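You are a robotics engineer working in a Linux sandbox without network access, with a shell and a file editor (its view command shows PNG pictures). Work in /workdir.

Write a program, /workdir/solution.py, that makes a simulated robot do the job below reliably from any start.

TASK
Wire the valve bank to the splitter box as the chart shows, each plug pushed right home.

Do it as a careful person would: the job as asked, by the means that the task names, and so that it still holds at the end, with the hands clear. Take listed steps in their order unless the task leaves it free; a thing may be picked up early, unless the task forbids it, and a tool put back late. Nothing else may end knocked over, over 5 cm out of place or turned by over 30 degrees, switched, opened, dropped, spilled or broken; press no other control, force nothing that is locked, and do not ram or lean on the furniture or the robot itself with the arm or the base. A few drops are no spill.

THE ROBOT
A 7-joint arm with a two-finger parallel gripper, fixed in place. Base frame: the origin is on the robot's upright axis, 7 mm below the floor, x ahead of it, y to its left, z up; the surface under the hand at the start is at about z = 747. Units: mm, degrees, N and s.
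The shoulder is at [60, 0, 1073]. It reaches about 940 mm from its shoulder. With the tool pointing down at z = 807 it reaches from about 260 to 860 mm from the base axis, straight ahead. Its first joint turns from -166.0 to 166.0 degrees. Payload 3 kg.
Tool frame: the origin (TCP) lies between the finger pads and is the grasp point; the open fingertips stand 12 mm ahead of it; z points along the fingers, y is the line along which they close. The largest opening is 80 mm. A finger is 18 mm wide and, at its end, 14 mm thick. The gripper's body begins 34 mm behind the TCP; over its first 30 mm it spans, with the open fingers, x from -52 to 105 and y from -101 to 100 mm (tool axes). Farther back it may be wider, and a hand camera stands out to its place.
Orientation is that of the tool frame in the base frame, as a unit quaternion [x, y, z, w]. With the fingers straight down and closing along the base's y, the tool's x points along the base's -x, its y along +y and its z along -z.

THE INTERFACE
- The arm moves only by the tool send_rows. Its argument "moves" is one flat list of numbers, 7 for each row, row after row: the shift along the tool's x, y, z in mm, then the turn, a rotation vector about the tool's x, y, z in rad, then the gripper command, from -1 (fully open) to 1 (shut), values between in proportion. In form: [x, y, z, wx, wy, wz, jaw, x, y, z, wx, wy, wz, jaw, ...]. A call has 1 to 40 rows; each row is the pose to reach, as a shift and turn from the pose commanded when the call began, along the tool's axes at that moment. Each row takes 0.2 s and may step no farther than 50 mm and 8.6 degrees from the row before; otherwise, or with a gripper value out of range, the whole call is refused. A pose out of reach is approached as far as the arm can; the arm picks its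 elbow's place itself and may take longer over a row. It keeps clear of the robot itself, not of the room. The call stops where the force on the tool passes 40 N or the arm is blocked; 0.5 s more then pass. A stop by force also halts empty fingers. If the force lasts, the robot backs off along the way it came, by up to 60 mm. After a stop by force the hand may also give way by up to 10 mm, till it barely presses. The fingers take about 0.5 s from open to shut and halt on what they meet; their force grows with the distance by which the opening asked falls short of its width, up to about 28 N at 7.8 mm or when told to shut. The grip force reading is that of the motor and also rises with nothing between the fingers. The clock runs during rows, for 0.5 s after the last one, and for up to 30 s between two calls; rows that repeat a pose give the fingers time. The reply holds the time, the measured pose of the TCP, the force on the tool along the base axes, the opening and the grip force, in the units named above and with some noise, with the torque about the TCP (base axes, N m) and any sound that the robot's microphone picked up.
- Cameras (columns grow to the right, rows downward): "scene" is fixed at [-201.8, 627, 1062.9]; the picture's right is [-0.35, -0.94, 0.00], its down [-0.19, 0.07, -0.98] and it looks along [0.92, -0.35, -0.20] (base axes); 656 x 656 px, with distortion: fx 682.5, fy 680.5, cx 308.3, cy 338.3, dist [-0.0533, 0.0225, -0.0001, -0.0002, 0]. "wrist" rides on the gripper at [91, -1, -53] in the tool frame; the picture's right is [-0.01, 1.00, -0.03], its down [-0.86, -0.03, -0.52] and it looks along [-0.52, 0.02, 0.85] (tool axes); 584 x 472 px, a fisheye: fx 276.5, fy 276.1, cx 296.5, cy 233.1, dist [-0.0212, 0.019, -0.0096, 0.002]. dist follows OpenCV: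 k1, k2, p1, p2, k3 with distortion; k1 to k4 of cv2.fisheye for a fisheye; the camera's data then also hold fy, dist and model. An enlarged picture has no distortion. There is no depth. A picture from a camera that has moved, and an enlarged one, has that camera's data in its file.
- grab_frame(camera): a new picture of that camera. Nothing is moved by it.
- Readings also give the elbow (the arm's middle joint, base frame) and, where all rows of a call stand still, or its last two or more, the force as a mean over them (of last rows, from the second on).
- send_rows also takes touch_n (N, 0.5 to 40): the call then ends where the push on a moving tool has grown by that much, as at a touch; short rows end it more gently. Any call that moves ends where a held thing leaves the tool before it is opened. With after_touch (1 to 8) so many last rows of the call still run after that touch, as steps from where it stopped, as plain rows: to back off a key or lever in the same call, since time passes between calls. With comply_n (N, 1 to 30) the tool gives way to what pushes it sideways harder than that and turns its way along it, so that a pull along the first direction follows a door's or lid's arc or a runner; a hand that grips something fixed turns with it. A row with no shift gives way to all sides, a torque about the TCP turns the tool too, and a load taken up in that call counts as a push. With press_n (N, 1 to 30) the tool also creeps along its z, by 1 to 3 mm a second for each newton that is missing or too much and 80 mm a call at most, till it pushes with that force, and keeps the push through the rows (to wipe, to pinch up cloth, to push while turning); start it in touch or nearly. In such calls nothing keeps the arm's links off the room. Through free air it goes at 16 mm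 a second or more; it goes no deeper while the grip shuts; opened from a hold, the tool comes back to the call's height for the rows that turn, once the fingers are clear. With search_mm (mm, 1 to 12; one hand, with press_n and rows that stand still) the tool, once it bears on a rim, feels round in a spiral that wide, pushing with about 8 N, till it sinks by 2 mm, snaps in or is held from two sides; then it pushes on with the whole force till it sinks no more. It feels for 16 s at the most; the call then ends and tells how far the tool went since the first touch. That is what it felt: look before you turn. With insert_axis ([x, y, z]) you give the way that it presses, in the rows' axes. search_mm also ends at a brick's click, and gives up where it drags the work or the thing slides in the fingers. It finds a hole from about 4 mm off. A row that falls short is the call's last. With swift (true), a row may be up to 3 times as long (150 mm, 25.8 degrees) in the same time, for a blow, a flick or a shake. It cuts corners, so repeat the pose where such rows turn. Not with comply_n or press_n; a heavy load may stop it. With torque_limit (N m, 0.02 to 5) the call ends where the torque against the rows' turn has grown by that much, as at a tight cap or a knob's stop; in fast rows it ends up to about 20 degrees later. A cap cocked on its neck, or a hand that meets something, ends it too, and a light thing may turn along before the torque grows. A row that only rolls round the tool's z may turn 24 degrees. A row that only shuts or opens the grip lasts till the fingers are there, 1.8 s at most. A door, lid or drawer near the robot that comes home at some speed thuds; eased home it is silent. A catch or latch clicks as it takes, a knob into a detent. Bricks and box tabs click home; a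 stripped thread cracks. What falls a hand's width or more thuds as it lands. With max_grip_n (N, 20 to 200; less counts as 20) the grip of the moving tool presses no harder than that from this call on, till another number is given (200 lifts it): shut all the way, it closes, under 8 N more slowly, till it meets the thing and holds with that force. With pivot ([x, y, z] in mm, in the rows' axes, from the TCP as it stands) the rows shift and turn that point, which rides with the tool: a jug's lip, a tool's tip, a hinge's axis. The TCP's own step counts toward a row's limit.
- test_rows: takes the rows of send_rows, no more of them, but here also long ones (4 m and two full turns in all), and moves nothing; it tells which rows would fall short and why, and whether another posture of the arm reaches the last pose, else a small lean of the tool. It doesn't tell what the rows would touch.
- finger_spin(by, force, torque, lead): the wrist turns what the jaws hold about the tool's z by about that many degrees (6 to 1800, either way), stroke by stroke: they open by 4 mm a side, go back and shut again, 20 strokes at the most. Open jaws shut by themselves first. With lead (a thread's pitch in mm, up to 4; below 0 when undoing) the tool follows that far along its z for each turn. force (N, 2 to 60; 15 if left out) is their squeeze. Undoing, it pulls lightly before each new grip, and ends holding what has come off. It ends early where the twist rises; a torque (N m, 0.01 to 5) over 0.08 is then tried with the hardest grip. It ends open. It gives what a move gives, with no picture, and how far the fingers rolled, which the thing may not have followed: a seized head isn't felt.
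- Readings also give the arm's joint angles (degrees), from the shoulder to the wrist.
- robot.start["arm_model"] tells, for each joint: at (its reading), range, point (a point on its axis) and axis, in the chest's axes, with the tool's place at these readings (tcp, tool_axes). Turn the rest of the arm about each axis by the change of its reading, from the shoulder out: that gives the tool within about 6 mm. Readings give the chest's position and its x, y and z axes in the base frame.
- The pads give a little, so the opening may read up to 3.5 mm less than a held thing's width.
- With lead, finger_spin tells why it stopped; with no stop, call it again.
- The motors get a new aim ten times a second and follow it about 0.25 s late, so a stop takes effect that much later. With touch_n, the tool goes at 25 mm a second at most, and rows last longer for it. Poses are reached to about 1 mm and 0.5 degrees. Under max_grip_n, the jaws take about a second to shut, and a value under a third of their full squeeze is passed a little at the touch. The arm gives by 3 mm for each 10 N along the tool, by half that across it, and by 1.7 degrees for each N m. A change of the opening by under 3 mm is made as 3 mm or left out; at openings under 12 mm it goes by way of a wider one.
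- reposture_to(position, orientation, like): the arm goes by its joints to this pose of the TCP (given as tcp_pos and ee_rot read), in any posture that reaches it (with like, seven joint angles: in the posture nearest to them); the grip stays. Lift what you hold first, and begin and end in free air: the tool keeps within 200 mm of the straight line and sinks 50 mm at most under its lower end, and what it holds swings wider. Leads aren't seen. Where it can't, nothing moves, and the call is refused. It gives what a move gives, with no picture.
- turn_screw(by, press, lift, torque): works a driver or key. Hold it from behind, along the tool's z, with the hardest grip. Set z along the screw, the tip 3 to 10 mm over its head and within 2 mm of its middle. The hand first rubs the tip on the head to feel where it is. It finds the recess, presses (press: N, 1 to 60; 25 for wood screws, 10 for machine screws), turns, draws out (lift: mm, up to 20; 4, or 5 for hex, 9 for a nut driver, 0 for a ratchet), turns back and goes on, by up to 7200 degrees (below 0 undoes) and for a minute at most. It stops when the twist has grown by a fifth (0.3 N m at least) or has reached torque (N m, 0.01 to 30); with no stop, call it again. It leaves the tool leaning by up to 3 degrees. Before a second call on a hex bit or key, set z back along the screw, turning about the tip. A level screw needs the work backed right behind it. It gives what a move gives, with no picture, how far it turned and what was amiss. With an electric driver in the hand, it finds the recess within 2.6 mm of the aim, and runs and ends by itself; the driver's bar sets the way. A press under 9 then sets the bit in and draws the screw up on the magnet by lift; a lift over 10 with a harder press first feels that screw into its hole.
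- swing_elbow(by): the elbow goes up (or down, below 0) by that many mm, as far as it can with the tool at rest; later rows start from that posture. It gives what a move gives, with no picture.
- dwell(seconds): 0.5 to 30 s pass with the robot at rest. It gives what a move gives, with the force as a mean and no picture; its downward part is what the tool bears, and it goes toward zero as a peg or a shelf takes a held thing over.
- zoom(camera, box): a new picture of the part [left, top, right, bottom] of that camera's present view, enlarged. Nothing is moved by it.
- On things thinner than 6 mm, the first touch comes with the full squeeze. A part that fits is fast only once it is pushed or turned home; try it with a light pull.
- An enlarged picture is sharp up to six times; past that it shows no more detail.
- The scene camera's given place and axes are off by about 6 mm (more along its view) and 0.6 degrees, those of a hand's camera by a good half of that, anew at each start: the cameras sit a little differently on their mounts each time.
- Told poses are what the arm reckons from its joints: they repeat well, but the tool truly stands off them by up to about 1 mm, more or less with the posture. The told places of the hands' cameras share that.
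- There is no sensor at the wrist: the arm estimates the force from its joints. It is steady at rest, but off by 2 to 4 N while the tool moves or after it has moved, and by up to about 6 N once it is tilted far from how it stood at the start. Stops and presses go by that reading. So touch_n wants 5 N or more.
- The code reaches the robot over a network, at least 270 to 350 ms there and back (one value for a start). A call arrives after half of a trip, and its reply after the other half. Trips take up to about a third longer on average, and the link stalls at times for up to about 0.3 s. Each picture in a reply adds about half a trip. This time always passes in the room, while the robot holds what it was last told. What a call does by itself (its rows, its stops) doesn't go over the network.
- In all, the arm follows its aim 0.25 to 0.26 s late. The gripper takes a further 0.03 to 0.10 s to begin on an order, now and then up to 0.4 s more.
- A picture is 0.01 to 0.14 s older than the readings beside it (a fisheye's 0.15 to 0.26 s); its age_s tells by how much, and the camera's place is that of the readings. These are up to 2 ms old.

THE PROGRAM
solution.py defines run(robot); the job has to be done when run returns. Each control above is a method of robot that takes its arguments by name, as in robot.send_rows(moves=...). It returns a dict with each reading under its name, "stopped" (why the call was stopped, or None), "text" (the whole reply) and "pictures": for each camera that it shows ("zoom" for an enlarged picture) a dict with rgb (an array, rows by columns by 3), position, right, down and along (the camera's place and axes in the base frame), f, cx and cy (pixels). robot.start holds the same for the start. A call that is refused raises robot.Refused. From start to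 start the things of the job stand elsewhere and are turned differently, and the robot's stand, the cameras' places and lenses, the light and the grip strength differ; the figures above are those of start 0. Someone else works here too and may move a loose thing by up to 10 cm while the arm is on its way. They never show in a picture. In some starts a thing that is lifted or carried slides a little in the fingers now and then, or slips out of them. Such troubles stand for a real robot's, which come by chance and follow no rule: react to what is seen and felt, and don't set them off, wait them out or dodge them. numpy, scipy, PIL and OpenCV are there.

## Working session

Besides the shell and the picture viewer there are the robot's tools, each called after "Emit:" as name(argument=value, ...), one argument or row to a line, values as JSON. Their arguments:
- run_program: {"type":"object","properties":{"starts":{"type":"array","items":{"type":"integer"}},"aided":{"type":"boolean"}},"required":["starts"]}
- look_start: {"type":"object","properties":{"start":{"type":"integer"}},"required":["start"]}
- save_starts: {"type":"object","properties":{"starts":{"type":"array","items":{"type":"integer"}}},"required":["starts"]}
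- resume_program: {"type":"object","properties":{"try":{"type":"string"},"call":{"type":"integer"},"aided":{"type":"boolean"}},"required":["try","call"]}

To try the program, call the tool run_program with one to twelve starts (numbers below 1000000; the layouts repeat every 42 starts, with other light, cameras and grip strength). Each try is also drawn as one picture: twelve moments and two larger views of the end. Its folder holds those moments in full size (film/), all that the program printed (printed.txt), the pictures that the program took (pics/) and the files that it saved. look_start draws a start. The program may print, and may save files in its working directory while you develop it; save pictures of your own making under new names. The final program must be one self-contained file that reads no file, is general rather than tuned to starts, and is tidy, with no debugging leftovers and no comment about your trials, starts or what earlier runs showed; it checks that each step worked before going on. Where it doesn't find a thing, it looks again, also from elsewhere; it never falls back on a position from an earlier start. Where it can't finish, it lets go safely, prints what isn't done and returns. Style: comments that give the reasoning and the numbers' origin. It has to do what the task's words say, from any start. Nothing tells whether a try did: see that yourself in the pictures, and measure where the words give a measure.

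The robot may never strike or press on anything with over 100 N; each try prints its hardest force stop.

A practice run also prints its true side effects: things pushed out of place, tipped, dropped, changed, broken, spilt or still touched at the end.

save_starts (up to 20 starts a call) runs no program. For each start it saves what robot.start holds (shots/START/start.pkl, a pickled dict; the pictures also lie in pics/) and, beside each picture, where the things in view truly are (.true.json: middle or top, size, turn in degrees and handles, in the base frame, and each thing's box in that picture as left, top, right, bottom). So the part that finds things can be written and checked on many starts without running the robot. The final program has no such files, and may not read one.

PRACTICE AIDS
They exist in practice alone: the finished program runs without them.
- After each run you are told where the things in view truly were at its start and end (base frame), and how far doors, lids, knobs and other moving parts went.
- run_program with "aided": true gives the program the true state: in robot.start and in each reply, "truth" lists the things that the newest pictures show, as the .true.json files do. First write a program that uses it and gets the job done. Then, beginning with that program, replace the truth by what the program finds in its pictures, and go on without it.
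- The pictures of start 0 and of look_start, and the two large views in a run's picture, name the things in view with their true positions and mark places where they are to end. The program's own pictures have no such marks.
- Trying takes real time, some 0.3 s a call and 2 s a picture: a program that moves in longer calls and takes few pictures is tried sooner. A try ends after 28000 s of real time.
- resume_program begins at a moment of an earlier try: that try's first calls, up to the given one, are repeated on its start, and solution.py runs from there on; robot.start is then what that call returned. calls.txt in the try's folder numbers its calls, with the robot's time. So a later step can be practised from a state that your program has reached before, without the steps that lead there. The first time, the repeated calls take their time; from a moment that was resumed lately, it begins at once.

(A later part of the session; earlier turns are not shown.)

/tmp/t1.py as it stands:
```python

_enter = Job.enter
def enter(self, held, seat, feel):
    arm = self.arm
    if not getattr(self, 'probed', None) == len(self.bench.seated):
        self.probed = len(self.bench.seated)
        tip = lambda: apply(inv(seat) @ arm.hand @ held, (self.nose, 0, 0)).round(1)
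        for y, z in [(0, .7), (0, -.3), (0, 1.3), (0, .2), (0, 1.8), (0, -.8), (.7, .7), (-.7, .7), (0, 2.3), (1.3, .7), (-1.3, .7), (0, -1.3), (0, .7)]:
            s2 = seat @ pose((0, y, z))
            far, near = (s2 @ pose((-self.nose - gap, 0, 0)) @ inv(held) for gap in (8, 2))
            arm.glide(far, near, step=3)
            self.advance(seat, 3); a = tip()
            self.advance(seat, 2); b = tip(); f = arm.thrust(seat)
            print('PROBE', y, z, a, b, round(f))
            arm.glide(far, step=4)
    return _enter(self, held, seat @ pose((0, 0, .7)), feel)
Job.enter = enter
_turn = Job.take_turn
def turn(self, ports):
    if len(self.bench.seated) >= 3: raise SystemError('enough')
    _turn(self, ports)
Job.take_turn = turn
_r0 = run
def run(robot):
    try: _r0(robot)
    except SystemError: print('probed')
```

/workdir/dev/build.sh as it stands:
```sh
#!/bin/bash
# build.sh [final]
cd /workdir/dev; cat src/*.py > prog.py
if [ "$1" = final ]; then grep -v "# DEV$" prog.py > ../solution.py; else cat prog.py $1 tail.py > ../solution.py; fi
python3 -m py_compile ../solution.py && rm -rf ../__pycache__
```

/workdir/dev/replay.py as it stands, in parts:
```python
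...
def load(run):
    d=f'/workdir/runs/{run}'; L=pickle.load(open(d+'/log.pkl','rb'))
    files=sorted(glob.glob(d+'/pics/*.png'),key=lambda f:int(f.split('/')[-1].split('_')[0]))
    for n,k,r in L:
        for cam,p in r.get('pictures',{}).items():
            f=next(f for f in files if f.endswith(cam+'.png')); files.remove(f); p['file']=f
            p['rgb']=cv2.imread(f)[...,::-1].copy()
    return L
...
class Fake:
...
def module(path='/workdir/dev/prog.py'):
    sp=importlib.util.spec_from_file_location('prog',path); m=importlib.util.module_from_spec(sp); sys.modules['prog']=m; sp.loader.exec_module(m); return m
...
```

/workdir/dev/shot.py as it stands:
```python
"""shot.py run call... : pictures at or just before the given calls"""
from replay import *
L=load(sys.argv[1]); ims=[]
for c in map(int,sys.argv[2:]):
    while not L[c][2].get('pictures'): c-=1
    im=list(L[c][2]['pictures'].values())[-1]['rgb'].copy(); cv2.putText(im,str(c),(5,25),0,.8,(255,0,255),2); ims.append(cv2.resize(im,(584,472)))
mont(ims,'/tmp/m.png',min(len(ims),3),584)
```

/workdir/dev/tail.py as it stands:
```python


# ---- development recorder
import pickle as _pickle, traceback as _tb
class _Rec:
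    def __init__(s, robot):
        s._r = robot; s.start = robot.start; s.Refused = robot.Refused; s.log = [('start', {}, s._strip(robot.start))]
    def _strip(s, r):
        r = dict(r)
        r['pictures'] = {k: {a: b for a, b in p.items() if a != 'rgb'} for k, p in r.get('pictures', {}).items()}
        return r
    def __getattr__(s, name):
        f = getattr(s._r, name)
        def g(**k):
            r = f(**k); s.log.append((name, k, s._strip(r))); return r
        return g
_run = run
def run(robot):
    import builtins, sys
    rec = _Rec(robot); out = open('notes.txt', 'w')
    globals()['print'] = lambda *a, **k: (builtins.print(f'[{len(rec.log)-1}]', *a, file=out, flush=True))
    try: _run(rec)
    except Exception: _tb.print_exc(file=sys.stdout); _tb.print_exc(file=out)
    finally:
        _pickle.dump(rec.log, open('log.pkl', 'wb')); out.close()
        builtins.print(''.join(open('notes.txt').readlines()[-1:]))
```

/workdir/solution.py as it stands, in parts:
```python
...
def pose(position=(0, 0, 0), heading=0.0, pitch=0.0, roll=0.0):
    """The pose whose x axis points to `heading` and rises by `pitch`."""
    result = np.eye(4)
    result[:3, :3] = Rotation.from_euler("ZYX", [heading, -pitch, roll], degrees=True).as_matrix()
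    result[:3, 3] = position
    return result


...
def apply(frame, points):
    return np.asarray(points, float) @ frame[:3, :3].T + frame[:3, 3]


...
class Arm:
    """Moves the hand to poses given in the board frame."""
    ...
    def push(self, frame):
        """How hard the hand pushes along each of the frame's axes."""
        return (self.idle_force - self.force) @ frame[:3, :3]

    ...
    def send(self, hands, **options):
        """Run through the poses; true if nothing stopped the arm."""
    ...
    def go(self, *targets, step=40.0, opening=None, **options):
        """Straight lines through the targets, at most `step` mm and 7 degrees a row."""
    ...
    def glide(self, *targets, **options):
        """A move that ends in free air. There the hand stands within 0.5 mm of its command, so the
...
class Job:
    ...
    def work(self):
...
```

View /tmp/m.png

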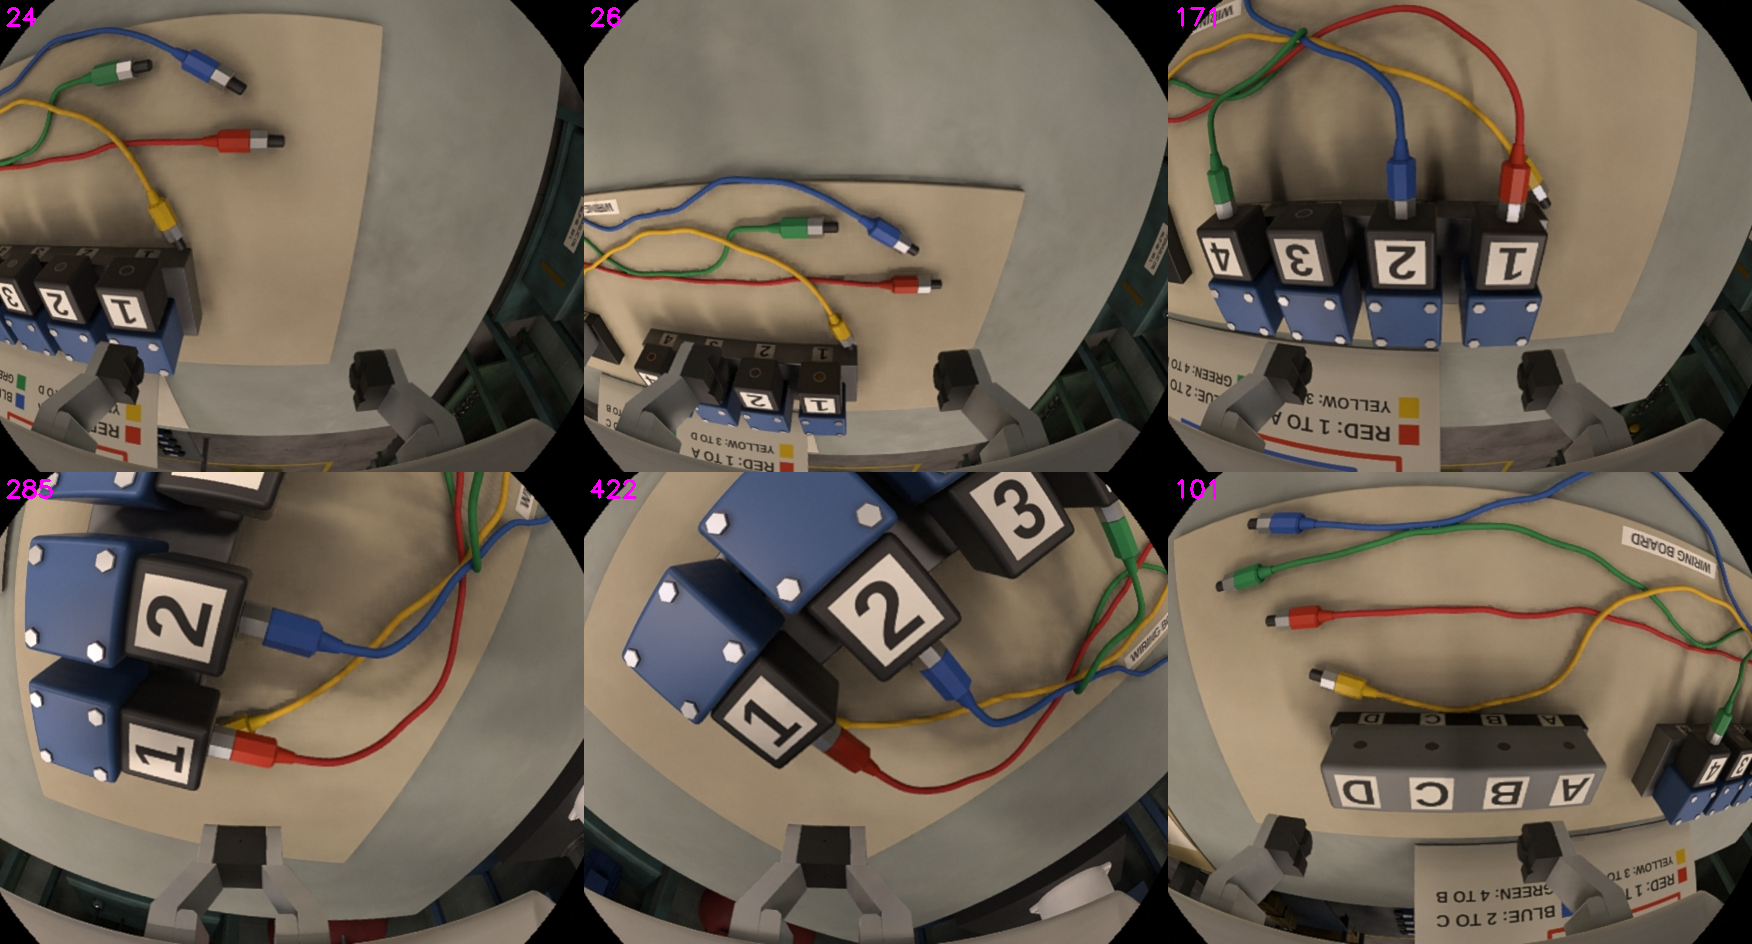

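```bash
cd /workdir/dev; cat > torq.py <<'E'
import sys,re,pickle,numpy as np
from scipy.spatial.transform import Rotation as R
for a in sys.argv[1:]:
    run,c=a.split(':'); c=int(c); L=pickle.load(open(f'/workdir/runs/{run}/log.pkl','rb'))
    N={int(m[1]):m[2] for l in open(f'/workdir/runs/{run}/notes.txt') for m in [re.match(r'\[(\d+)\]\s+(?:push|home) \[ *(-?[\d.]+)',l)] if m}
    r0=L[c][2]; Rm=R.from_quat(r0['ee_rot']).as_matrix(); x=-Rm[:,0]*(1,1,0); x/=np.linalg.norm(x); S=np.c_[x,np.cross((0,0,1),x),(0,0,1)]
    o=[]; i=c+1
    while i in N:
        r=L[i][2]; F=(np.array(r['mean force'])-r0['mean force'])@S; M=(np.array(r['moment'])-r0['moment'])@S
        arm=S.T@(-6*Rm[:,2])-(27,0,0)
        T=M+np.cross(arm/1000,F)
        o.append(f'{N[i]}:F{-F[0]:.0f} p{T[1]*100:.0f} y{T[2]*100:.0f}'+('*' if 'heard' in r else '')); i+=1
    print(a[9:],' | '.join(o))
E
python3 torq.py 016_start12:39 016_start12:83 016_start12:118 016_start12:199 016_start12:260 016_start12:541 016_start18:39 016_start18:70 016_start18:164 016_start18:199 016_start1:127 016_start24:87 014_start1:167 014_start1:290
```

```text
Traceback (most recent call last):
  File "/workdir/dev/torq.py", line 9, in <module>
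    r=L[i][2]; F=(np.array(r['mean force'])-r0['mean force'])@S; M=(np.array(r['moment'])-r0['moment'])@S
                           ~^^^^^^^^^^^^^^
KeyError: 'mean force'
```

```bash
cd /workdir/dev; sed -i 's/mean force/ft_force/g' torq.py; python3 torq.py 016_start12:39 016_start12:83 016_start12:118 016_start12:199 016_start12:260 016_start12:541 016_start18:39 016_start18:70 016_start18:164 016_start18:199 016_start1:127 016_start24:87 014_start1:167 014_start1:290
```

```text
12:39 0.1:F3 p-20 y7 | 1.4:F5 p-11 y-1 | 2.7:F7 p-12 y-4 | 3.2:F9 p-8 y-8 | 3.9:F12 p-14 y-8 | 4.3:F14 p-6 y-5 | 5.4:F19 p-11 y-2 | 6.9:F17 p-23 y0 | 8.3:F16 p-17 y10* | 9.4:F20 p-7 y9 | 9.5:F22 p-10 y4
12:83 0.3:F0 p2 y-2 | 3.2:F3 p-2 y-1 | 4.4:F4 p-3 y-8 | 6.1:F6 p-17 y-7 | 6.8:F10 p-15 y-10 | 7.8:F12 p-14 y-8 | 8.6:F16 p-17 y-11 | 8.8:F21 p-19 y-10 | 10.2:F20 p-29 y-9 | 11.3:F22 p-25 y-11 | 11.4:F28 p-29 y-13
12:118 1.2:F-1 p12 y-8 | 2.7:F2 p15 y-1 | 4.5:F3 p11 y0 | 6.2:F4 p8 y-3 | 7.3:F6 p21 y-2 | 8.4:F8 p2 y-6 | 8.4:F13 p5 y-9 | 8.6:F17 p3 y-8 | 9.8:F21 p6 y-8 | 11.4:F20 p3 y-10 | 13.4:F20 p1 y-27
12:199 0.7:F-0 p17 y1 | 2.7:F2 p4 y1 | 4.5:F5 p-7 y6 | 6.2:F6 p-9 y8 | 7.:F8 p4 y2 | 8.1:F11 p0 y-2 | 8.7:F13 p4 y6 | 9.:F17 p3 y5 | 9.9:F17 p-0 y-2 | 11.1:F20 p0 y4 | 11.4:F23 p-3 y7 | 13.5:F23 p-11 y14*
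12:260 0.7:F-0 p9 y-1 | 2.5:F4 p-1 y0 | 4.2:F5 p0 y5 | 5.:F7 p7 y-2 | 6.3:F9 p11 y-1 | 7.3:F10 p17 y-2 | 9.7:F10 p13 y4* | 10.7:F11 p2 y2 | 10.8:F15 p-7 y5 | 10.9:F19 p-9 y7
12:541 0.4:F1 p2 y1 | 2.6:F3 p6 y6 | 4.2:F6 p-2 y8 | 4.9:F9 p7 y10 | 6.2:F11 p4 y5 | 7.2:F13 p-1 y11 | 7.3:F16 p0 y12 | 11.:F10 p-10 y6 | 11.1:F17 p-11 y4 | 11.3:F19 p-9 y5 | 14.9:F14 p-12 y29
18:39 0.9:F3 p7 y-7 | 2.8:F3 p12 y-13 | 4.2:F5 p3 y-9 | 5.5:F8 p22 y1 | 6.4:F10 p21 y-4 | 8.:F11 p-1 y-5 | 10.2:F10 p17 y-3* | 10.6:F14 p4 y-8 | 10.7:F19 p-0 y-9
18:70 0.8:F2 p-10 y23 | 2.6:F3 p-9 y21 | 5.1:F4 p8 y15 | 5.8:F8 p-19 y17 | 7.3:F9 p-15 y13 | 9.1:F9 p-9 y7* | 10.8:F10 p-1 y-1 | 10.8:F14 p-5 y-3
18:164 0.9:F1 p-8 y5 | 2.3:F5 p17 y-2 | 4.2:F4 p18 y3 | 4.9:F9 p20 y2 | 5.8:F13 p22 y-4 | 6.7:F14 p34 y-5 | 7.5:F19 p18 y-0 | 7.9:F21 p19 y-1 | 9.1:F24 p-7 y7 | 9.3:F27 p-18 y13 | 10.4:F28 p-15 y-2* | 10.7:F27 p-18 y2 | 10.9:F31 p-10 y4
18:199 0.8:F2 p-4 y-10 | 2.1:F5 p16 y-19 | 3.5:F7 p6 y-17 | 4.6:F11 p-2 y-8 | 5.4:F14 p-4 y-10 | 5.9:F17 p2 y-14 | 8.3:F18 p-15 y2 | 9.7:F17 p-6 y-8* | 10.2:F22 p-18 y-11 | 10.4:F22 p-25 y-13 | 10.4:F26 p-28 y-12
1:127 -0.1:F4 p-18 y8 | 1.1:F5 p-28 y8 | 3.1:F5 p-11 y8 | 4.3:F10 p-26 y4 | 4.8:F14 p-20 y5 | 5.7:F17 p-32 y7 | 6.1:F19 p-24 y-4 | 6.2:F23 p-20 y-2 | 6.4:F28 p-14 y-2 | 8.6:F21 p-4 y-7 | 9.7:F23 p8 y-5* | 10.3:F27 p18 y-3 | 10.8:F26 p12 y-2 | 10.9:F30 p15 y-1
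24:87 0.6:F0 p1 y-1 | 2.4:F4 p5 y9 | 3.7:F6 p8 y9 | 4.2:F8 p17 y9 | 4.7:F10 p20 y6 | 5.7:F14 p15 y7 | 6.3:F16 p18 y6 | 6.6:F22 p12 y7 | 7.2:F26 p10 y8 | 8.1:F23 p8 y3 | 10.2:F22 p19 y7* | 11.1:F24 p5 y6 | 11.4:F27 p6 y9
1:167 0.:F4 p-13 y5 | 1.7:F6 p7 y12 | 3.1:F8 p13 y8 | 3.7:F10 p10 y12 | 4.5:F13 p14 y5 | 5.5:F14 p31 y6 | 5.8:F19 p19 y10 | 7.3:F21 p23 y-2 | 8.3:F24 p25 y7 | 10.1:F25 p22 y-3* | 10.2:F28 p24 y-6
1:290 0.1:F-0 p26 y-1 | 3.3:F1 p18 y-5 | 5.:F4 p39 y3 | 6.3:F5 p51 y9 | 8.3:F7 p20 y6 | 10.3:F6 p34 y15* | 10.4:F12 p28 y9 | 10.6:F17 p24 y1
```

```bash
cd /workdir/dev; cat > state.py <<'E'
"""state.py run call: constants of the last enter() before that call"""
from replay import *
m=module(f'/workdir/runs/{sys.argv[1]}/solution.py'); m.print=lambda *a:None; L=load(sys.argv[1]); R=Fake(L,int(sys.argv[2])+1); en=m.Job.enter; st={}
def e(self,held,seat,feel): st.update(HELD=held,SEAT=seat); return en(self,held,seat,feel)
m.Job.enter=e
try: job=m.Job(R,m.Arm(R)); job.work()
except End as x: pass
st.update(BOARD=job.arm.board,CMD=job.arm.commanded,NOSE=np.array(job.nose))
for k,v in st.items(): print(f'{k} = np.array({v.tolist()})')
E
(python3 state.py 016_start18 164 > /tmp/s18.py & python3 state.py 016_start12 118 > /tmp/s12.py; wait)
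cat > /tmp/x.py <<'E'
def run(robot):
    arm = Arm(robot); arm.board, arm.commanded, arm.opening, arm.checks = BOARD, CMD, 0.0, 5
    tip = lambda: apply(inv(SEAT) @ arm.hand @ HELD, (27, 0, 0)) + (NOSE - 27, 0, 0)
    def at(d, a=(0, 0, 0), o=(0, 0)): return SEAT @ pose((d - NOSE + 27, *o), *a) @ pose((-27, 0, 0)) @ inv(HELD)
    def note(): return f'{tip()[0]:.1f}/{arm.push(SEAT).round().astype(int)}'
    for a in [(0, 0, 0), (0, 3, 0), (0, -3, 0), (2, 0, 0), (-2, 0, 0), (0, 0, 8), (0, 0, -8), (0, 0, 0)]:
        arm.glide(at(-5, a), at(-2, a), step=3); o = []
        for d in (2, 5, 7, 8.5):
            arm.go(at(d, a), step=1.5); o.append(note())
            if tip()[0] < d - 4: break
        print(a, *o)
        arm.go(at(-5, a), step=3)
    for r in [(0, 3, 0), (2, 0, 0), (0, 0, 6)]:
        r = np.array(r); arm.glide(at(-5), at(-2), step=3); o = []
        for d in (2, 5, 7.5):
            arm.go(at(d), step=1.5)
            if tip()[0] < d - 4: break
        o.append(note())
        for _ in range(2):
            arm.send([at(d, r), at(d, r), at(d), at(d, -r), at(d, -r), at(d), at(d)]); o.append(note())
        print('rock', r, *o)
        arm.go(at(-5), step=3)
E
cat /tmp/s18.py /tmp/x.py > /tmp/t1.py; ./build.sh /tmp/t1.py
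```

```text
(no output)
```

Emit:
resume_program(
  try="016_start18",
  call=164,
  aided=true,
)

```text
start 18: the program ran to its end; ended at 390 s after 67 calls; force stops 0; side effects: wl yellow lead a is still touched; picture: runs/017_start18/film.png
truly, at the start (base frame, mm): yellow lead middle [737.0, -83.0, 746.0]; yellow plug middle [708.0, 210.0, 751.0], turned 6.0 degrees; yellow plug middle [766.0, -377.0, 751.0], turned -174.0 degrees; red lead middle [698.0, -65.0, 746.0]; red plug middle [669.0, 224.0, 751.0], turned 17.0 degrees; red plug middle [680.0, -351.0, 751.0], turned 162.0 degrees; green lead middle [661.0, -106.0, 747.0]; green plug middle [645.0, 150.0, 751.0], turned -44.0 degrees; green plug middle [699.0, -388.0, 751.0], turned -174.0 degrees; blue lead middle [641.0, -52.0, 746.0]; blue plug middle [603.0, 230.0, 751.0], turned 6.0 degrees; blue plug middle [642.0, -327.0, 751.0], turned -167.0 degrees; valve bank middle [801.0, 89.0, 781.0], turned -84.0 degrees; wiring board middle [777.0, -64.0, 739.0], turned -84.0 degrees
truly, at the end (base frame, mm): yellow lead middle [725.0, -111.0, 756.0]; yellow plug middle [730.0, 51.0, 795.0], turned -84.0 degrees; yellow plug middle [761.0, -377.0, 751.0], turned -171.0 degrees; red lead middle [694.0, -37.0, 758.0]; red plug middle [663.0, 221.0, 751.0], turned 12.0 degrees; red plug middle [767.0, -157.0, 794.0], turned -83.0 degrees; green lead middle [674.0, -116.0, 767.0]; green plug middle [753.0, -6.0, 794.0], turned -85.0 degrees; green plug middle [772.0, -203.0, 794.0], turned -84.0 degrees; blue lead middle [651.0, -52.0, 756.0]; blue plug middle [603.0, 231.0, 751.0], turned 3.0 degrees; blue plug middle [776.0, -248.0, 793.0], turned -84.0 degrees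; valve bank middle [803.0, 89.0, 781.0], turned -84.0 degrees; wiring board middle [778.0, -64.0, 739.0], turned -84.0 degrees; splitter box middle [833.0, -220.0, 780.0], turned -84.0 degrees; wiring chart middle [1048.0, -37.0, 861.0], turned -84.0 degrees
[66] rock [0 0 6] 2.6/[18 -2 -7] 6.1/[ 2  0 -3] 6.5/[ 4 -1 -2]
```

```bash
cd /workdir; cat runs/017*/notes.txt | sed 's/  */ /g'; cd dev; cat /tmp/s12.py /tmp/x.py > /tmp/t1.py; ./build.sh /tmp/t1.py
```

```text
[4] (0, 0, 0) 1.1/[ 4 1 -1] 1.4/[14 1 -6] 1.9/[22 1 -8]
[10] (0, 3, 0) 1.4/[ 2 0 -1] 3.2/[ 8 0 -2] 4.5/[ 8 0 -3] 5.2/[11 0 -4]
[15] (0, -3, 0) 1.5/[ 0 -1 -2] 1.7/[10 -2 -5] 1.8/[18 -2 -8]
[21] (2, 0, 0) 1.6/[2 0 0] 2.0/[12 0 -3] 5.2/[7 1 0] 5.6/[10 1 -1]
[27] (-2, 0, 0) 2.1/[ 1 -1 1] 3.2/[ 6 -1 0] 4.9/[ 7 -1 -1] 5.6/[11 0 -1]
[33] (0, 0, 8) 1.6/[2 0 0] 4.0/[5 1 0] 5.1/[ 9 1 -2] 5.5/[11 1 -3]
[39] (0, 0, -8) 1.9/[ 1 -1 1] 3.3/[7 0 0] 5.2/[6 1 0] 6.0/[10 2 -2]
[45] (0, 0, 0) 1.6/[0 0 0] 3.4/[ 7 -1 -3] 5.2/[ 6 0 -3] 6.0/[ 9 1 -4]
[52] rock [0 3 0] 5.3/[ 8 -2 -2] 6.3/[ 6 -1 -2] 6.5/[ 6 -2 -2]
[59] rock [2 0 0] 5.7/[ 8 -2 -3] 6.2/[ 5 -1 -3] 6.5/[ 6 -1 -2]
[66] rock [0 0 6] 2.6/[18 -2 -7] 6.1/[ 2 0 -3] 6.5/[ 4 -1 -2]
```

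Emit:
resume_program(
  try="016_start12",
  call=118,
  aided=true,
)

```text
start 12: the program ran to its end; ended at 308 s after 69 calls; force stops 0; side effects: wl red lead b is still touched; picture: runs/018_start12/film.png
truly, at the start (base frame, mm): yellow lead middle [609.0, -167.0, 757.0]; yellow plug middle [645.0, 70.0, 759.0], turned -66.0 degrees; yellow plug middle [666.0, -431.0, 758.0], turned 167.0 degrees; red lead middle [603.0, -169.0, 754.0]; red plug middle [586.0, 125.0, 758.0], turned 3.0 degrees; red plug middle [619.0, -462.0, 758.0], turned -177.0 degrees; green lead middle [572.0, -225.0, 754.0]; green plug middle [539.0, 38.0, 759.0], turned 5.0 degrees; green plug middle [588.0, -505.0, 758.0], turned 180.0 degrees; blue lead middle [534.0, -180.0, 754.0]; blue plug middle [541.0, 101.0, 758.0], turned -29.0 degrees; blue plug middle [551.0, -471.0, 758.0], turned -177.0 degrees; wiring board middle [679.0, -184.0, 747.0], turned -87.0 degrees; valve bank middle [710.0, -32.0, 787.0], turned -87.0 degrees; splitter box middle [727.0, -342.0, 786.0], turned -87.0 degrees
truly, at the end (base frame, mm): yellow lead middle [610.0, -180.0, 759.0]; yellow plug middle [652.0, 72.0, 758.0], turned -48.0 degrees; yellow plug middle [668.0, -433.0, 758.0], turned 164.0 degrees; red lead middle [590.0, -155.0, 766.0]; red plug middle [569.0, 115.0, 758.0], turned -173.0 degrees; red plug middle [649.0, -278.0, 802.0], turned -86.0 degrees; green lead middle [578.0, -239.0, 761.0]; green plug middle [657.0, -122.0, 800.0], turned -89.0 degrees; green plug middle [588.0, -506.0, 758.0], turned -172.0 degrees; blue lead middle [535.0, -214.0, 760.0]; blue plug middle [652.0, -7.0, 800.0], turned -86.0 degrees; blue plug middle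 [553.0, -475.0, 758.0], turned 172.0 degrees; splitter box middle [728.0, -342.0, 786.0], turned -87.0 degrees; wiring board middle [680.0, -184.0, 747.0], turned -87.0 degrees; valve bank middle [711.0, -32.0, 787.0], turned -87.0 degrees; wiring chart middle [951.0, -169.0, 871.0], turned -87.0 degrees
[68] rock [0 0 6] 3.7/[10 -2 -4] 7.5/[ 4  0 -2] 7.6/[ 0  2 -2]
```

```bash
cd /workdir; cat runs/018*/notes.txt | sed 's/  */ /g'
```

```text
[5] (0, 0, 0) 1.7/[0 1 0] 3.0/[5 1 0] 4.9/[5 1 0] 6.7/[5 1 0]
[11] (0, 3, 0) 1.9/[ 1 0 -1] 3.2/[5 1 0] 4.8/[5 0 0] 6.5/[ 5 -1 0]
[17] (0, -3, 0) 2.0/[1 0 0] 3.9/[3 0 0] 5.0/[5 0 0] 6.0/[ 8 0 -1]
[23] (2, 0, 0) 2.3/[ 1 -1 0] 3.9/[ 4 -1 1] 5.9/[ 5 -2 1] 6.5/[ 7 -2 1]
[29] (-2, 0, 0) 1.9/[ 1 1 -1] 4.1/[3 2 0] 5.2/[6 1 0] 6.4/[7 1 0]
[35] (0, 0, 8) 2.2/[1 1 1] 4.2/[3 1 1] 5.5/[4 1 1] 6.8/[6 0 0]
[41] (0, 0, -8) 1.5/[0 0 2] 4.1/[3 1 2] 5.2/[4 0 2] 6.5/[6 1 1]
[47] (0, 0, 0) 2.2/[1 1 0] 3.9/[3 1 0] 6.0/[ 5 -1 -1] 6.0/[6 0 0]
[54] rock [0 3 0] 2.8/[16 -3 -6] 2.9/[15 -1 -4] 3.1/[12 -1 -5]
[61] rock [2 0 0] 3.3/[12 -1 -4] 3.4/[12 0 -4] 3.6/[12 0 -6]
[68] rock [0 0 6] 3.7/[10 -2 -4] 7.5/[ 4 0 -2] 7.6/[ 0 2 -2]
```

```bash
cd /workdir/dev; grep "^\[\(283\|329\|34[5-9]\|35[0-2]\|36[6-9]\|37[0-2]\|38[3-9]\)\]" ../runs/016_start13/notes.txt | sed 's/np.float64//;s/array//;s/  */ /g'| cut -c1-150; python3 shot.py 016_start13 230 232 285 331 347 368; python3 - <<'E'
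from PIL import Image
i=Image.open('/tmp/m.png'); i.resize((i.width*3//4,i.height*3//4)).save('/tmp/m.png')
E
```

```text
[283] option yellow plug for port D [251. -48. 7.] [25. -0.] 0.0 ('rake', (34.1), ([105., 15.]))
[283] DO yellow plug for port D rake
[329] option yellow plug for port D [252. -51. 7.] [17. -0.] 0.0 ('pinch', (27.7), ([-26., -45.]))
[329] DO yellow plug for port D pinch
[345] option yellow plug for port D [ 233. -137. 9.] [-43. -8.] 0.32 ('straight', (0.8), ([-43., -3.]))
[345] DO yellow plug for port D straight
[347] check 1.0 [-0.4 -0.2 -0. ] [0.7 0. 0. ]
[350] down [-25.4 -45.6 -3.8] [-0. 1. 1.] 24.1 None
[350] Setback: the fingers met something on the way down
[366] option yellow plug for port D [ 233. -137. 10.] [-43. -7.] 0.33 ('straight', (2.1), ([-43., -2.]))
[366] DO yellow plug for port D straight
[368] check 1.0 [-0.2 -0.3 -0. ] [ 0.2 -0. -0. ]
[371] down [-1.5 -6. -0.5] [-0. 0. 1.] 23.7 None
[371] Setback: the fingers met something on the way down
[383] option yellow plug for port D [ 232. -139. 10.] [-42. -9.] 0.32 ('straight', (12.8), ([-42., -4.]))
[383] DO yellow plug for port D straight
[385] check 1.0 [ 0.5 -0.2 -0. ] [ 0.4 -0. -0. ]
[388] down [-0.2 -0.8 0. ] [0. 1. 1.] 24.1 None
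[389] width 13.7 14.9
```

View /tmp/m.png

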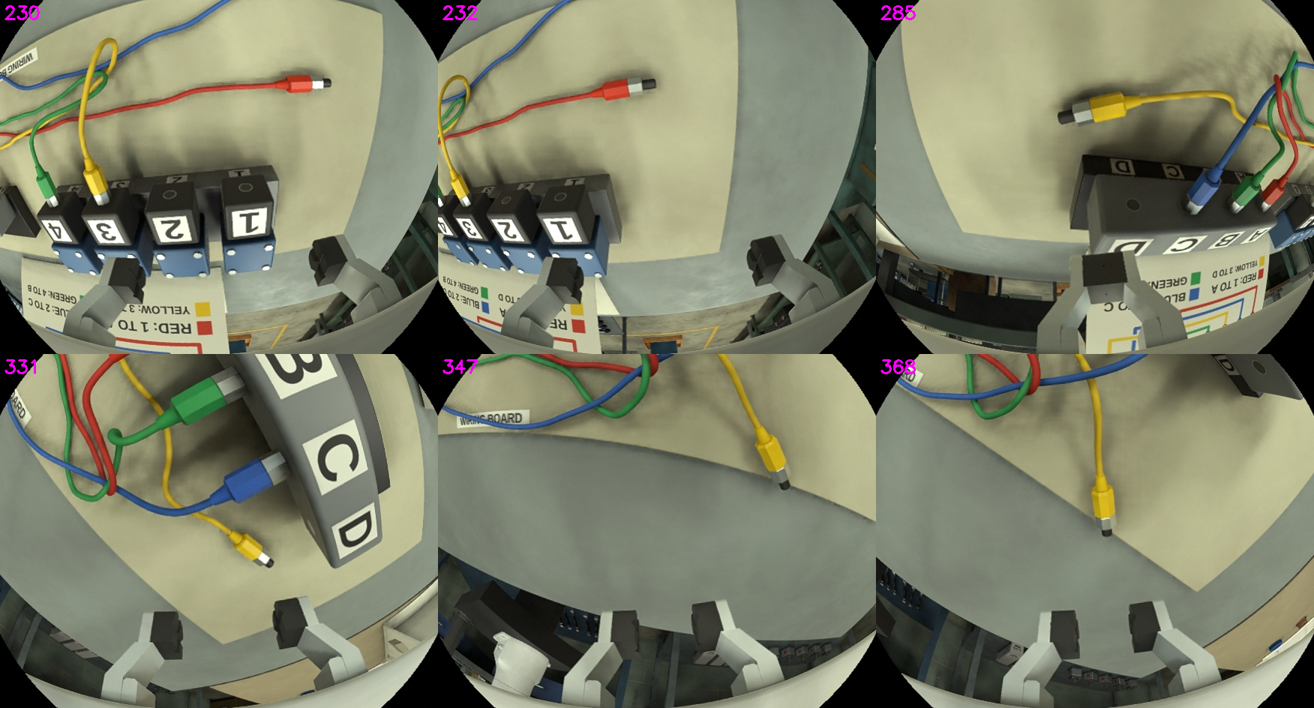

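```bash
cd /workdir/dev; wc -l src/*.py; cat build.sh; cat src/a_head.py src/b_arm.py
```

```text
  114 src/a_head.py
  115 src/b_arm.py
   89 src/c_view.py
  280 src/d_bench.py
  216 src/e_leads.py
  160 src/f_plan.py
  338 src/g_job.py
 1312 total
#!/bin/bash
# build.sh [final]
cd /workdir/dev; cat src/*.py > prog.py
if [ "$1" = final ]; then grep -v "# DEV$" prog.py > ../solution.py; else cat prog.py $1 tail.py > ../solution.py; fi
python3 -m py_compile ../solution.py && rm -rf ../__pycache__
"""Wire the valve bank to the splitter box as the chart shows.

The wrist camera finds the eight port labels, calibrates itself on them and reads the chart. Then,
plug by plug, the robot surveys the leads, takes a plug (moving it to a free place first where the
hand can't get a straight grip), sights it against its socket and presses it home.

Frames, all as 4 x 4 poses in mm and with angles in degrees:
  board: origin on top of the board's middle, x from the valves to the splitter, y toward the chart.
  hand:  origin between the fingertips, x away from the camera, z up the fingers.
  plug:  origin in the middle of the coloured body, x toward the tip.
"""
import itertools
from collections import Counter, namedtuple

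import cv2
import numpy as np
from numpy.linalg import inv, norm
from scipy import ndimage
from scipy.optimize import least_squares
from scipy.spatial import KDTree
from scipy.spatial.transform import Rotation

COLOURS = ("red", "yellow", "green", "blue")
PORTS = "1234ABCD"

# The parts at nominal size, measured in calibrated pictures. Blocks and plugs share one scale
# factor, which is found from the spacing of the labels.
BLOCK_PLACES = ((-150.0, 40.0, 0.0), (160.0, 40.0, 0.0))     # valve bank, splitter box; not scaled
PORT_SPACING = (60.0, 46.0)
LABEL_Y, LABEL_Z, LABEL_SIZE = -25.0, (68.6, 72.0), (26.5, 28.8)
SOCKET_Y, SOCKET_Z = -44.8, 49.6
# Boxes (low corner, high corner): the valves' base, coils and bodies; the splitter's base and box.
BLOCK_BOXES = (np.array([[(-125, -36, 0), (125, 43, 31)], [(-109, -45, 30), (109, 43, 69)],
                         [(-114, -9, 30), (114, 43, 75)]]),
               np.array([[(-100, -45, 0), (100, 43, 21)], [(-92, -45, 20), (92, 43, 72)]]))
PLUG_TIP, COLLAR_END, PLUG_WIDTH = 32.0, 21.4, 15.0
CABLE_RADIUS = 2.2
BOARD_THICKNESS = 8.0

# The robot, from its description.
SHOULDER = np.array([60.0, 0.0, 1073.0])
TABLE_Z = 747.0             # good to 10 mm: only used to aim the first look
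FINGERTIP = 12.0            # ahead of the TCP
WIDE_OPEN = 80.0
ARM_STIFFNESS = 4.7         # N per mm in a level push, measured against a block
# The hand's outline as boxes, measured by touch and in pictures.
HAND_BOXES = np.array([[(-20, -101, 46), (20, 101, 62)],        # body, tapering toward the fingers
                       [(-25, -101, 62), (25, 101, 77)],
                       [(-32, -101, 77), (32, 101, 112)],
                       [(20, -22, 58), (52, 22, 112)],          # connector
                       [(-112, -20, 44), (-70, 20, 90)],        # camera
                       [(-70, -12, 70), (-25, 12, 112)],        # its bracket
                       [(-45, -45, 112), (45, 45, 220)]], float)  # wrist
TRAVEL_Z = 95.0             # fingertips at this height pass over the blocks (78 at most)
CARRY_Z = 72.0              # and at this one, with a plug, over the seated plugs (60 at most)
LET_GO = 25.0               # an opening that frees a plug and spares its neighbours


class Setback(Exception):
    """A step did not work out; the text says how."""


# ---------------------------------------------------------------------------------------- geometry

def pose(position=(0, 0, 0), heading=0.0, pitch=0.0, roll=0.0):
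    """The pose whose x axis points to `heading` and rises by `pitch`."""
    result = np.eye(4)
    result[:3, :3] = Rotation.from_euler("ZYX", [heading, -pitch, roll], degrees=True).as_matrix()
    result[:3, 3] = position
    return result


def angles(frame):
    """Heading, pitch and roll of a pose."""
    return Rotation.from_matrix(frame[:3, :3]).as_euler("ZYX", degrees=True) * [1, -1, 1]


def shifted(frame, shift):
    return pose(shift) @ frame


def at_height(frame, z):
    return shifted(frame, (0, 0, z - frame[2, 3]))


def apply(frame, points):
    return np.asarray(points, float) @ frame[:3, :3].T + frame[:3, 3]


def wrap(angle):
    return (angle + 180) % 360 - 180


def grid(*axes):
    """All combinations of the given x, y and z values; a single value adds no dimension."""
    return np.stack(np.meshgrid(*axes, indexing="ij"), -1).squeeze().astype(float)


def box_distance(points, boxes):
    """Each point's distance from the nearest box, below 0 inside it."""
    beyond = np.maximum(boxes[:, 0] - points[:, None], points[:, None] - boxes[:, 1])
    return (norm(np.maximum(beyond, 0), axis=2) + np.minimum(beyond.max(2), 0)).min(1)


def ray_range(origin, rays, boxes):
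    """How far each ray gets before it enters one of the boxes."""
    reach = np.full(rays.shape[:-1], 1e4)
    for low, high in boxes:
        a, b = (low - origin) / (rays + 1e-9), (high - origin) / (rays + 1e-9)
        enter, leave = np.minimum(a, b).max(-1), np.maximum(a, b).min(-1)
        reach = np.where((enter > 0) & (enter < leave), np.minimum(reach, enter), reach)
    return reach


# --------------------------------------------------------------------------------------------- arm

TOOL_IN_HAND = pose((0, 0, FINGERTIP), pitch=180)


class Arm:
    """Moves the hand to poses given in the board frame."""

    def __init__(self, robot):
        self.robot = robot
        self.board = np.eye(4)
        self.opening = WIDE_OPEN
        self.reply = robot.start
        self.sounds = []
        self.commanded, self.checks = self.measured(), 1
        self.idle_force = np.zeros(3)

    def measured(self):
        """The hand's pose in the base frame."""
        tool = pose(self.reply["tcp_pos"])
        tool[:3, :3] = Rotation.from_quat(self.reply["ee_rot"]).as_matrix()
        return tool @ inv(TOOL_IN_HAND)

    @property
    def hand(self):
        return inv(self.board) @ self.measured()

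    @property
    def aim(self):
        return inv(self.board) @ self.commanded

    @property
    def force(self):
        return np.asarray(self.reply.get("mean force", self.reply["ft_force"])) @ self.board[:3, :3]

    @property
    def width(self):
        return self.reply["gripper_width"]

    def push(self, frame):
        """How hard the hand pushes along each of the frame's axes."""
        return (self.idle_force - self.force) @ frame[:3, :3]

    def twist(self, hand):
        """The hand's heading against the arm's own, which joint 7 has to make up; the number
        jumps in the middle of the sector that this joint can't reach."""
        hand = self.board @ hand
        x, y, _ = hand[:3, 3] - SHOULDER
        return wrap(angles(hand)[0] - np.degrees(np.arctan2(y, x)) - 45) + 45

    def stretch(self, hand):
        """Distance from the shoulder to the wrist's centre, which by the arm's model lies 207 mm
        behind the TCP and 88 mm off the tool's axis. The straight arm spans 719 mm."""
        x, y, z = apply(inv(self.board @ hand), SHOULDER)
        return np.hypot(np.hypot(x, y) - 88, z - 207 - FINGERTIP)

    def reaches(self, hand):
        return self.stretch(hand) < 713 and -108 < self.twist(hand) < 198

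    def rows(self, hands):
        """Rows count from the commanded pose, which no reply tells: so it is tracked here."""
        moves = []
        for hand in hands:
            step = inv(self.aim @ TOOL_IN_HAND) @ hand @ TOOL_IN_HAND
            turn = Rotation.from_matrix(step[:3, :3]).as_rotvec()
            moves += [*step[:3, 3], *turn, 1 - 2 * self.opening / WIDE_OPEN]
        return [float(value) for value in moves]

    def send(self, hands, **options):
        """Run through the poses; true if nothing stopped the arm."""
        for first in range(0, len(hands), 25):      # under half a turn in a call
            part = hands[first:first + 25]
            self.reply = self.robot.send_rows(moves=self.rows(part), **options)
            self.sounds.append(str(self.reply.get("heard", "")))
            if self.reply["stopped"] or "press_n" in options:
                self.commanded, self.checks = self.measured(), 0
                return False
            self.commanded = self.board @ part[-1]
        return True

    def go(self, *targets, step=40.0, opening=None, **options):
        """Straight lines through the targets, at most `step` mm and 7 degrees a row."""
        if opening is not None:
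            self.opening = opening
        hands = [self.aim]
        for target in targets:
            start = hands[-1]
            shift, turn = target[:3, 3] - start[:3, 3], wrap(angles(target) - angles(start))
            turn[0] += 360 * round((self.twist(target) - self.twist(start) - turn[0]) / 360)
            count = int(max(norm(shift) / step, norm(turn) / 7)) + 1
            hands += [pose(start[:3, 3] + shift * k / count, *(angles(start) + turn * k / count))
                      for k in range(1, count + 1)]
        return self.send(hands[1:] + hands[-1:], **options)

    def glide(self, *targets, **options):
        """A move that ends in free air. There the hand stands within 0.5 mm of its command, so the
        mean over the last five such stops keeps the tracked command true."""
        if not self.go(*targets, **options):
            return False
        self.checks, self.idle_force = min(self.checks + 1, 5), self.force
        error = inv(self.commanded) @ self.measured()
        self.commanded = self.commanded @ pose(error[:3, 3] / self.checks, *angles(error) / self.checks)
        return True

    def travel(self, target, opening=None):
        """Bring the empty hand to a pose by way of the travel height."""
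        if self.aim[2, 3] < TRAVEL_Z - 2:
            self.glide(at_height(self.aim, TRAVEL_Z), step=25)
        return self.glide(target, opening=opening)

    def grip(self, opening):
        self.opening = opening
        self.send([self.aim] * 3)
```

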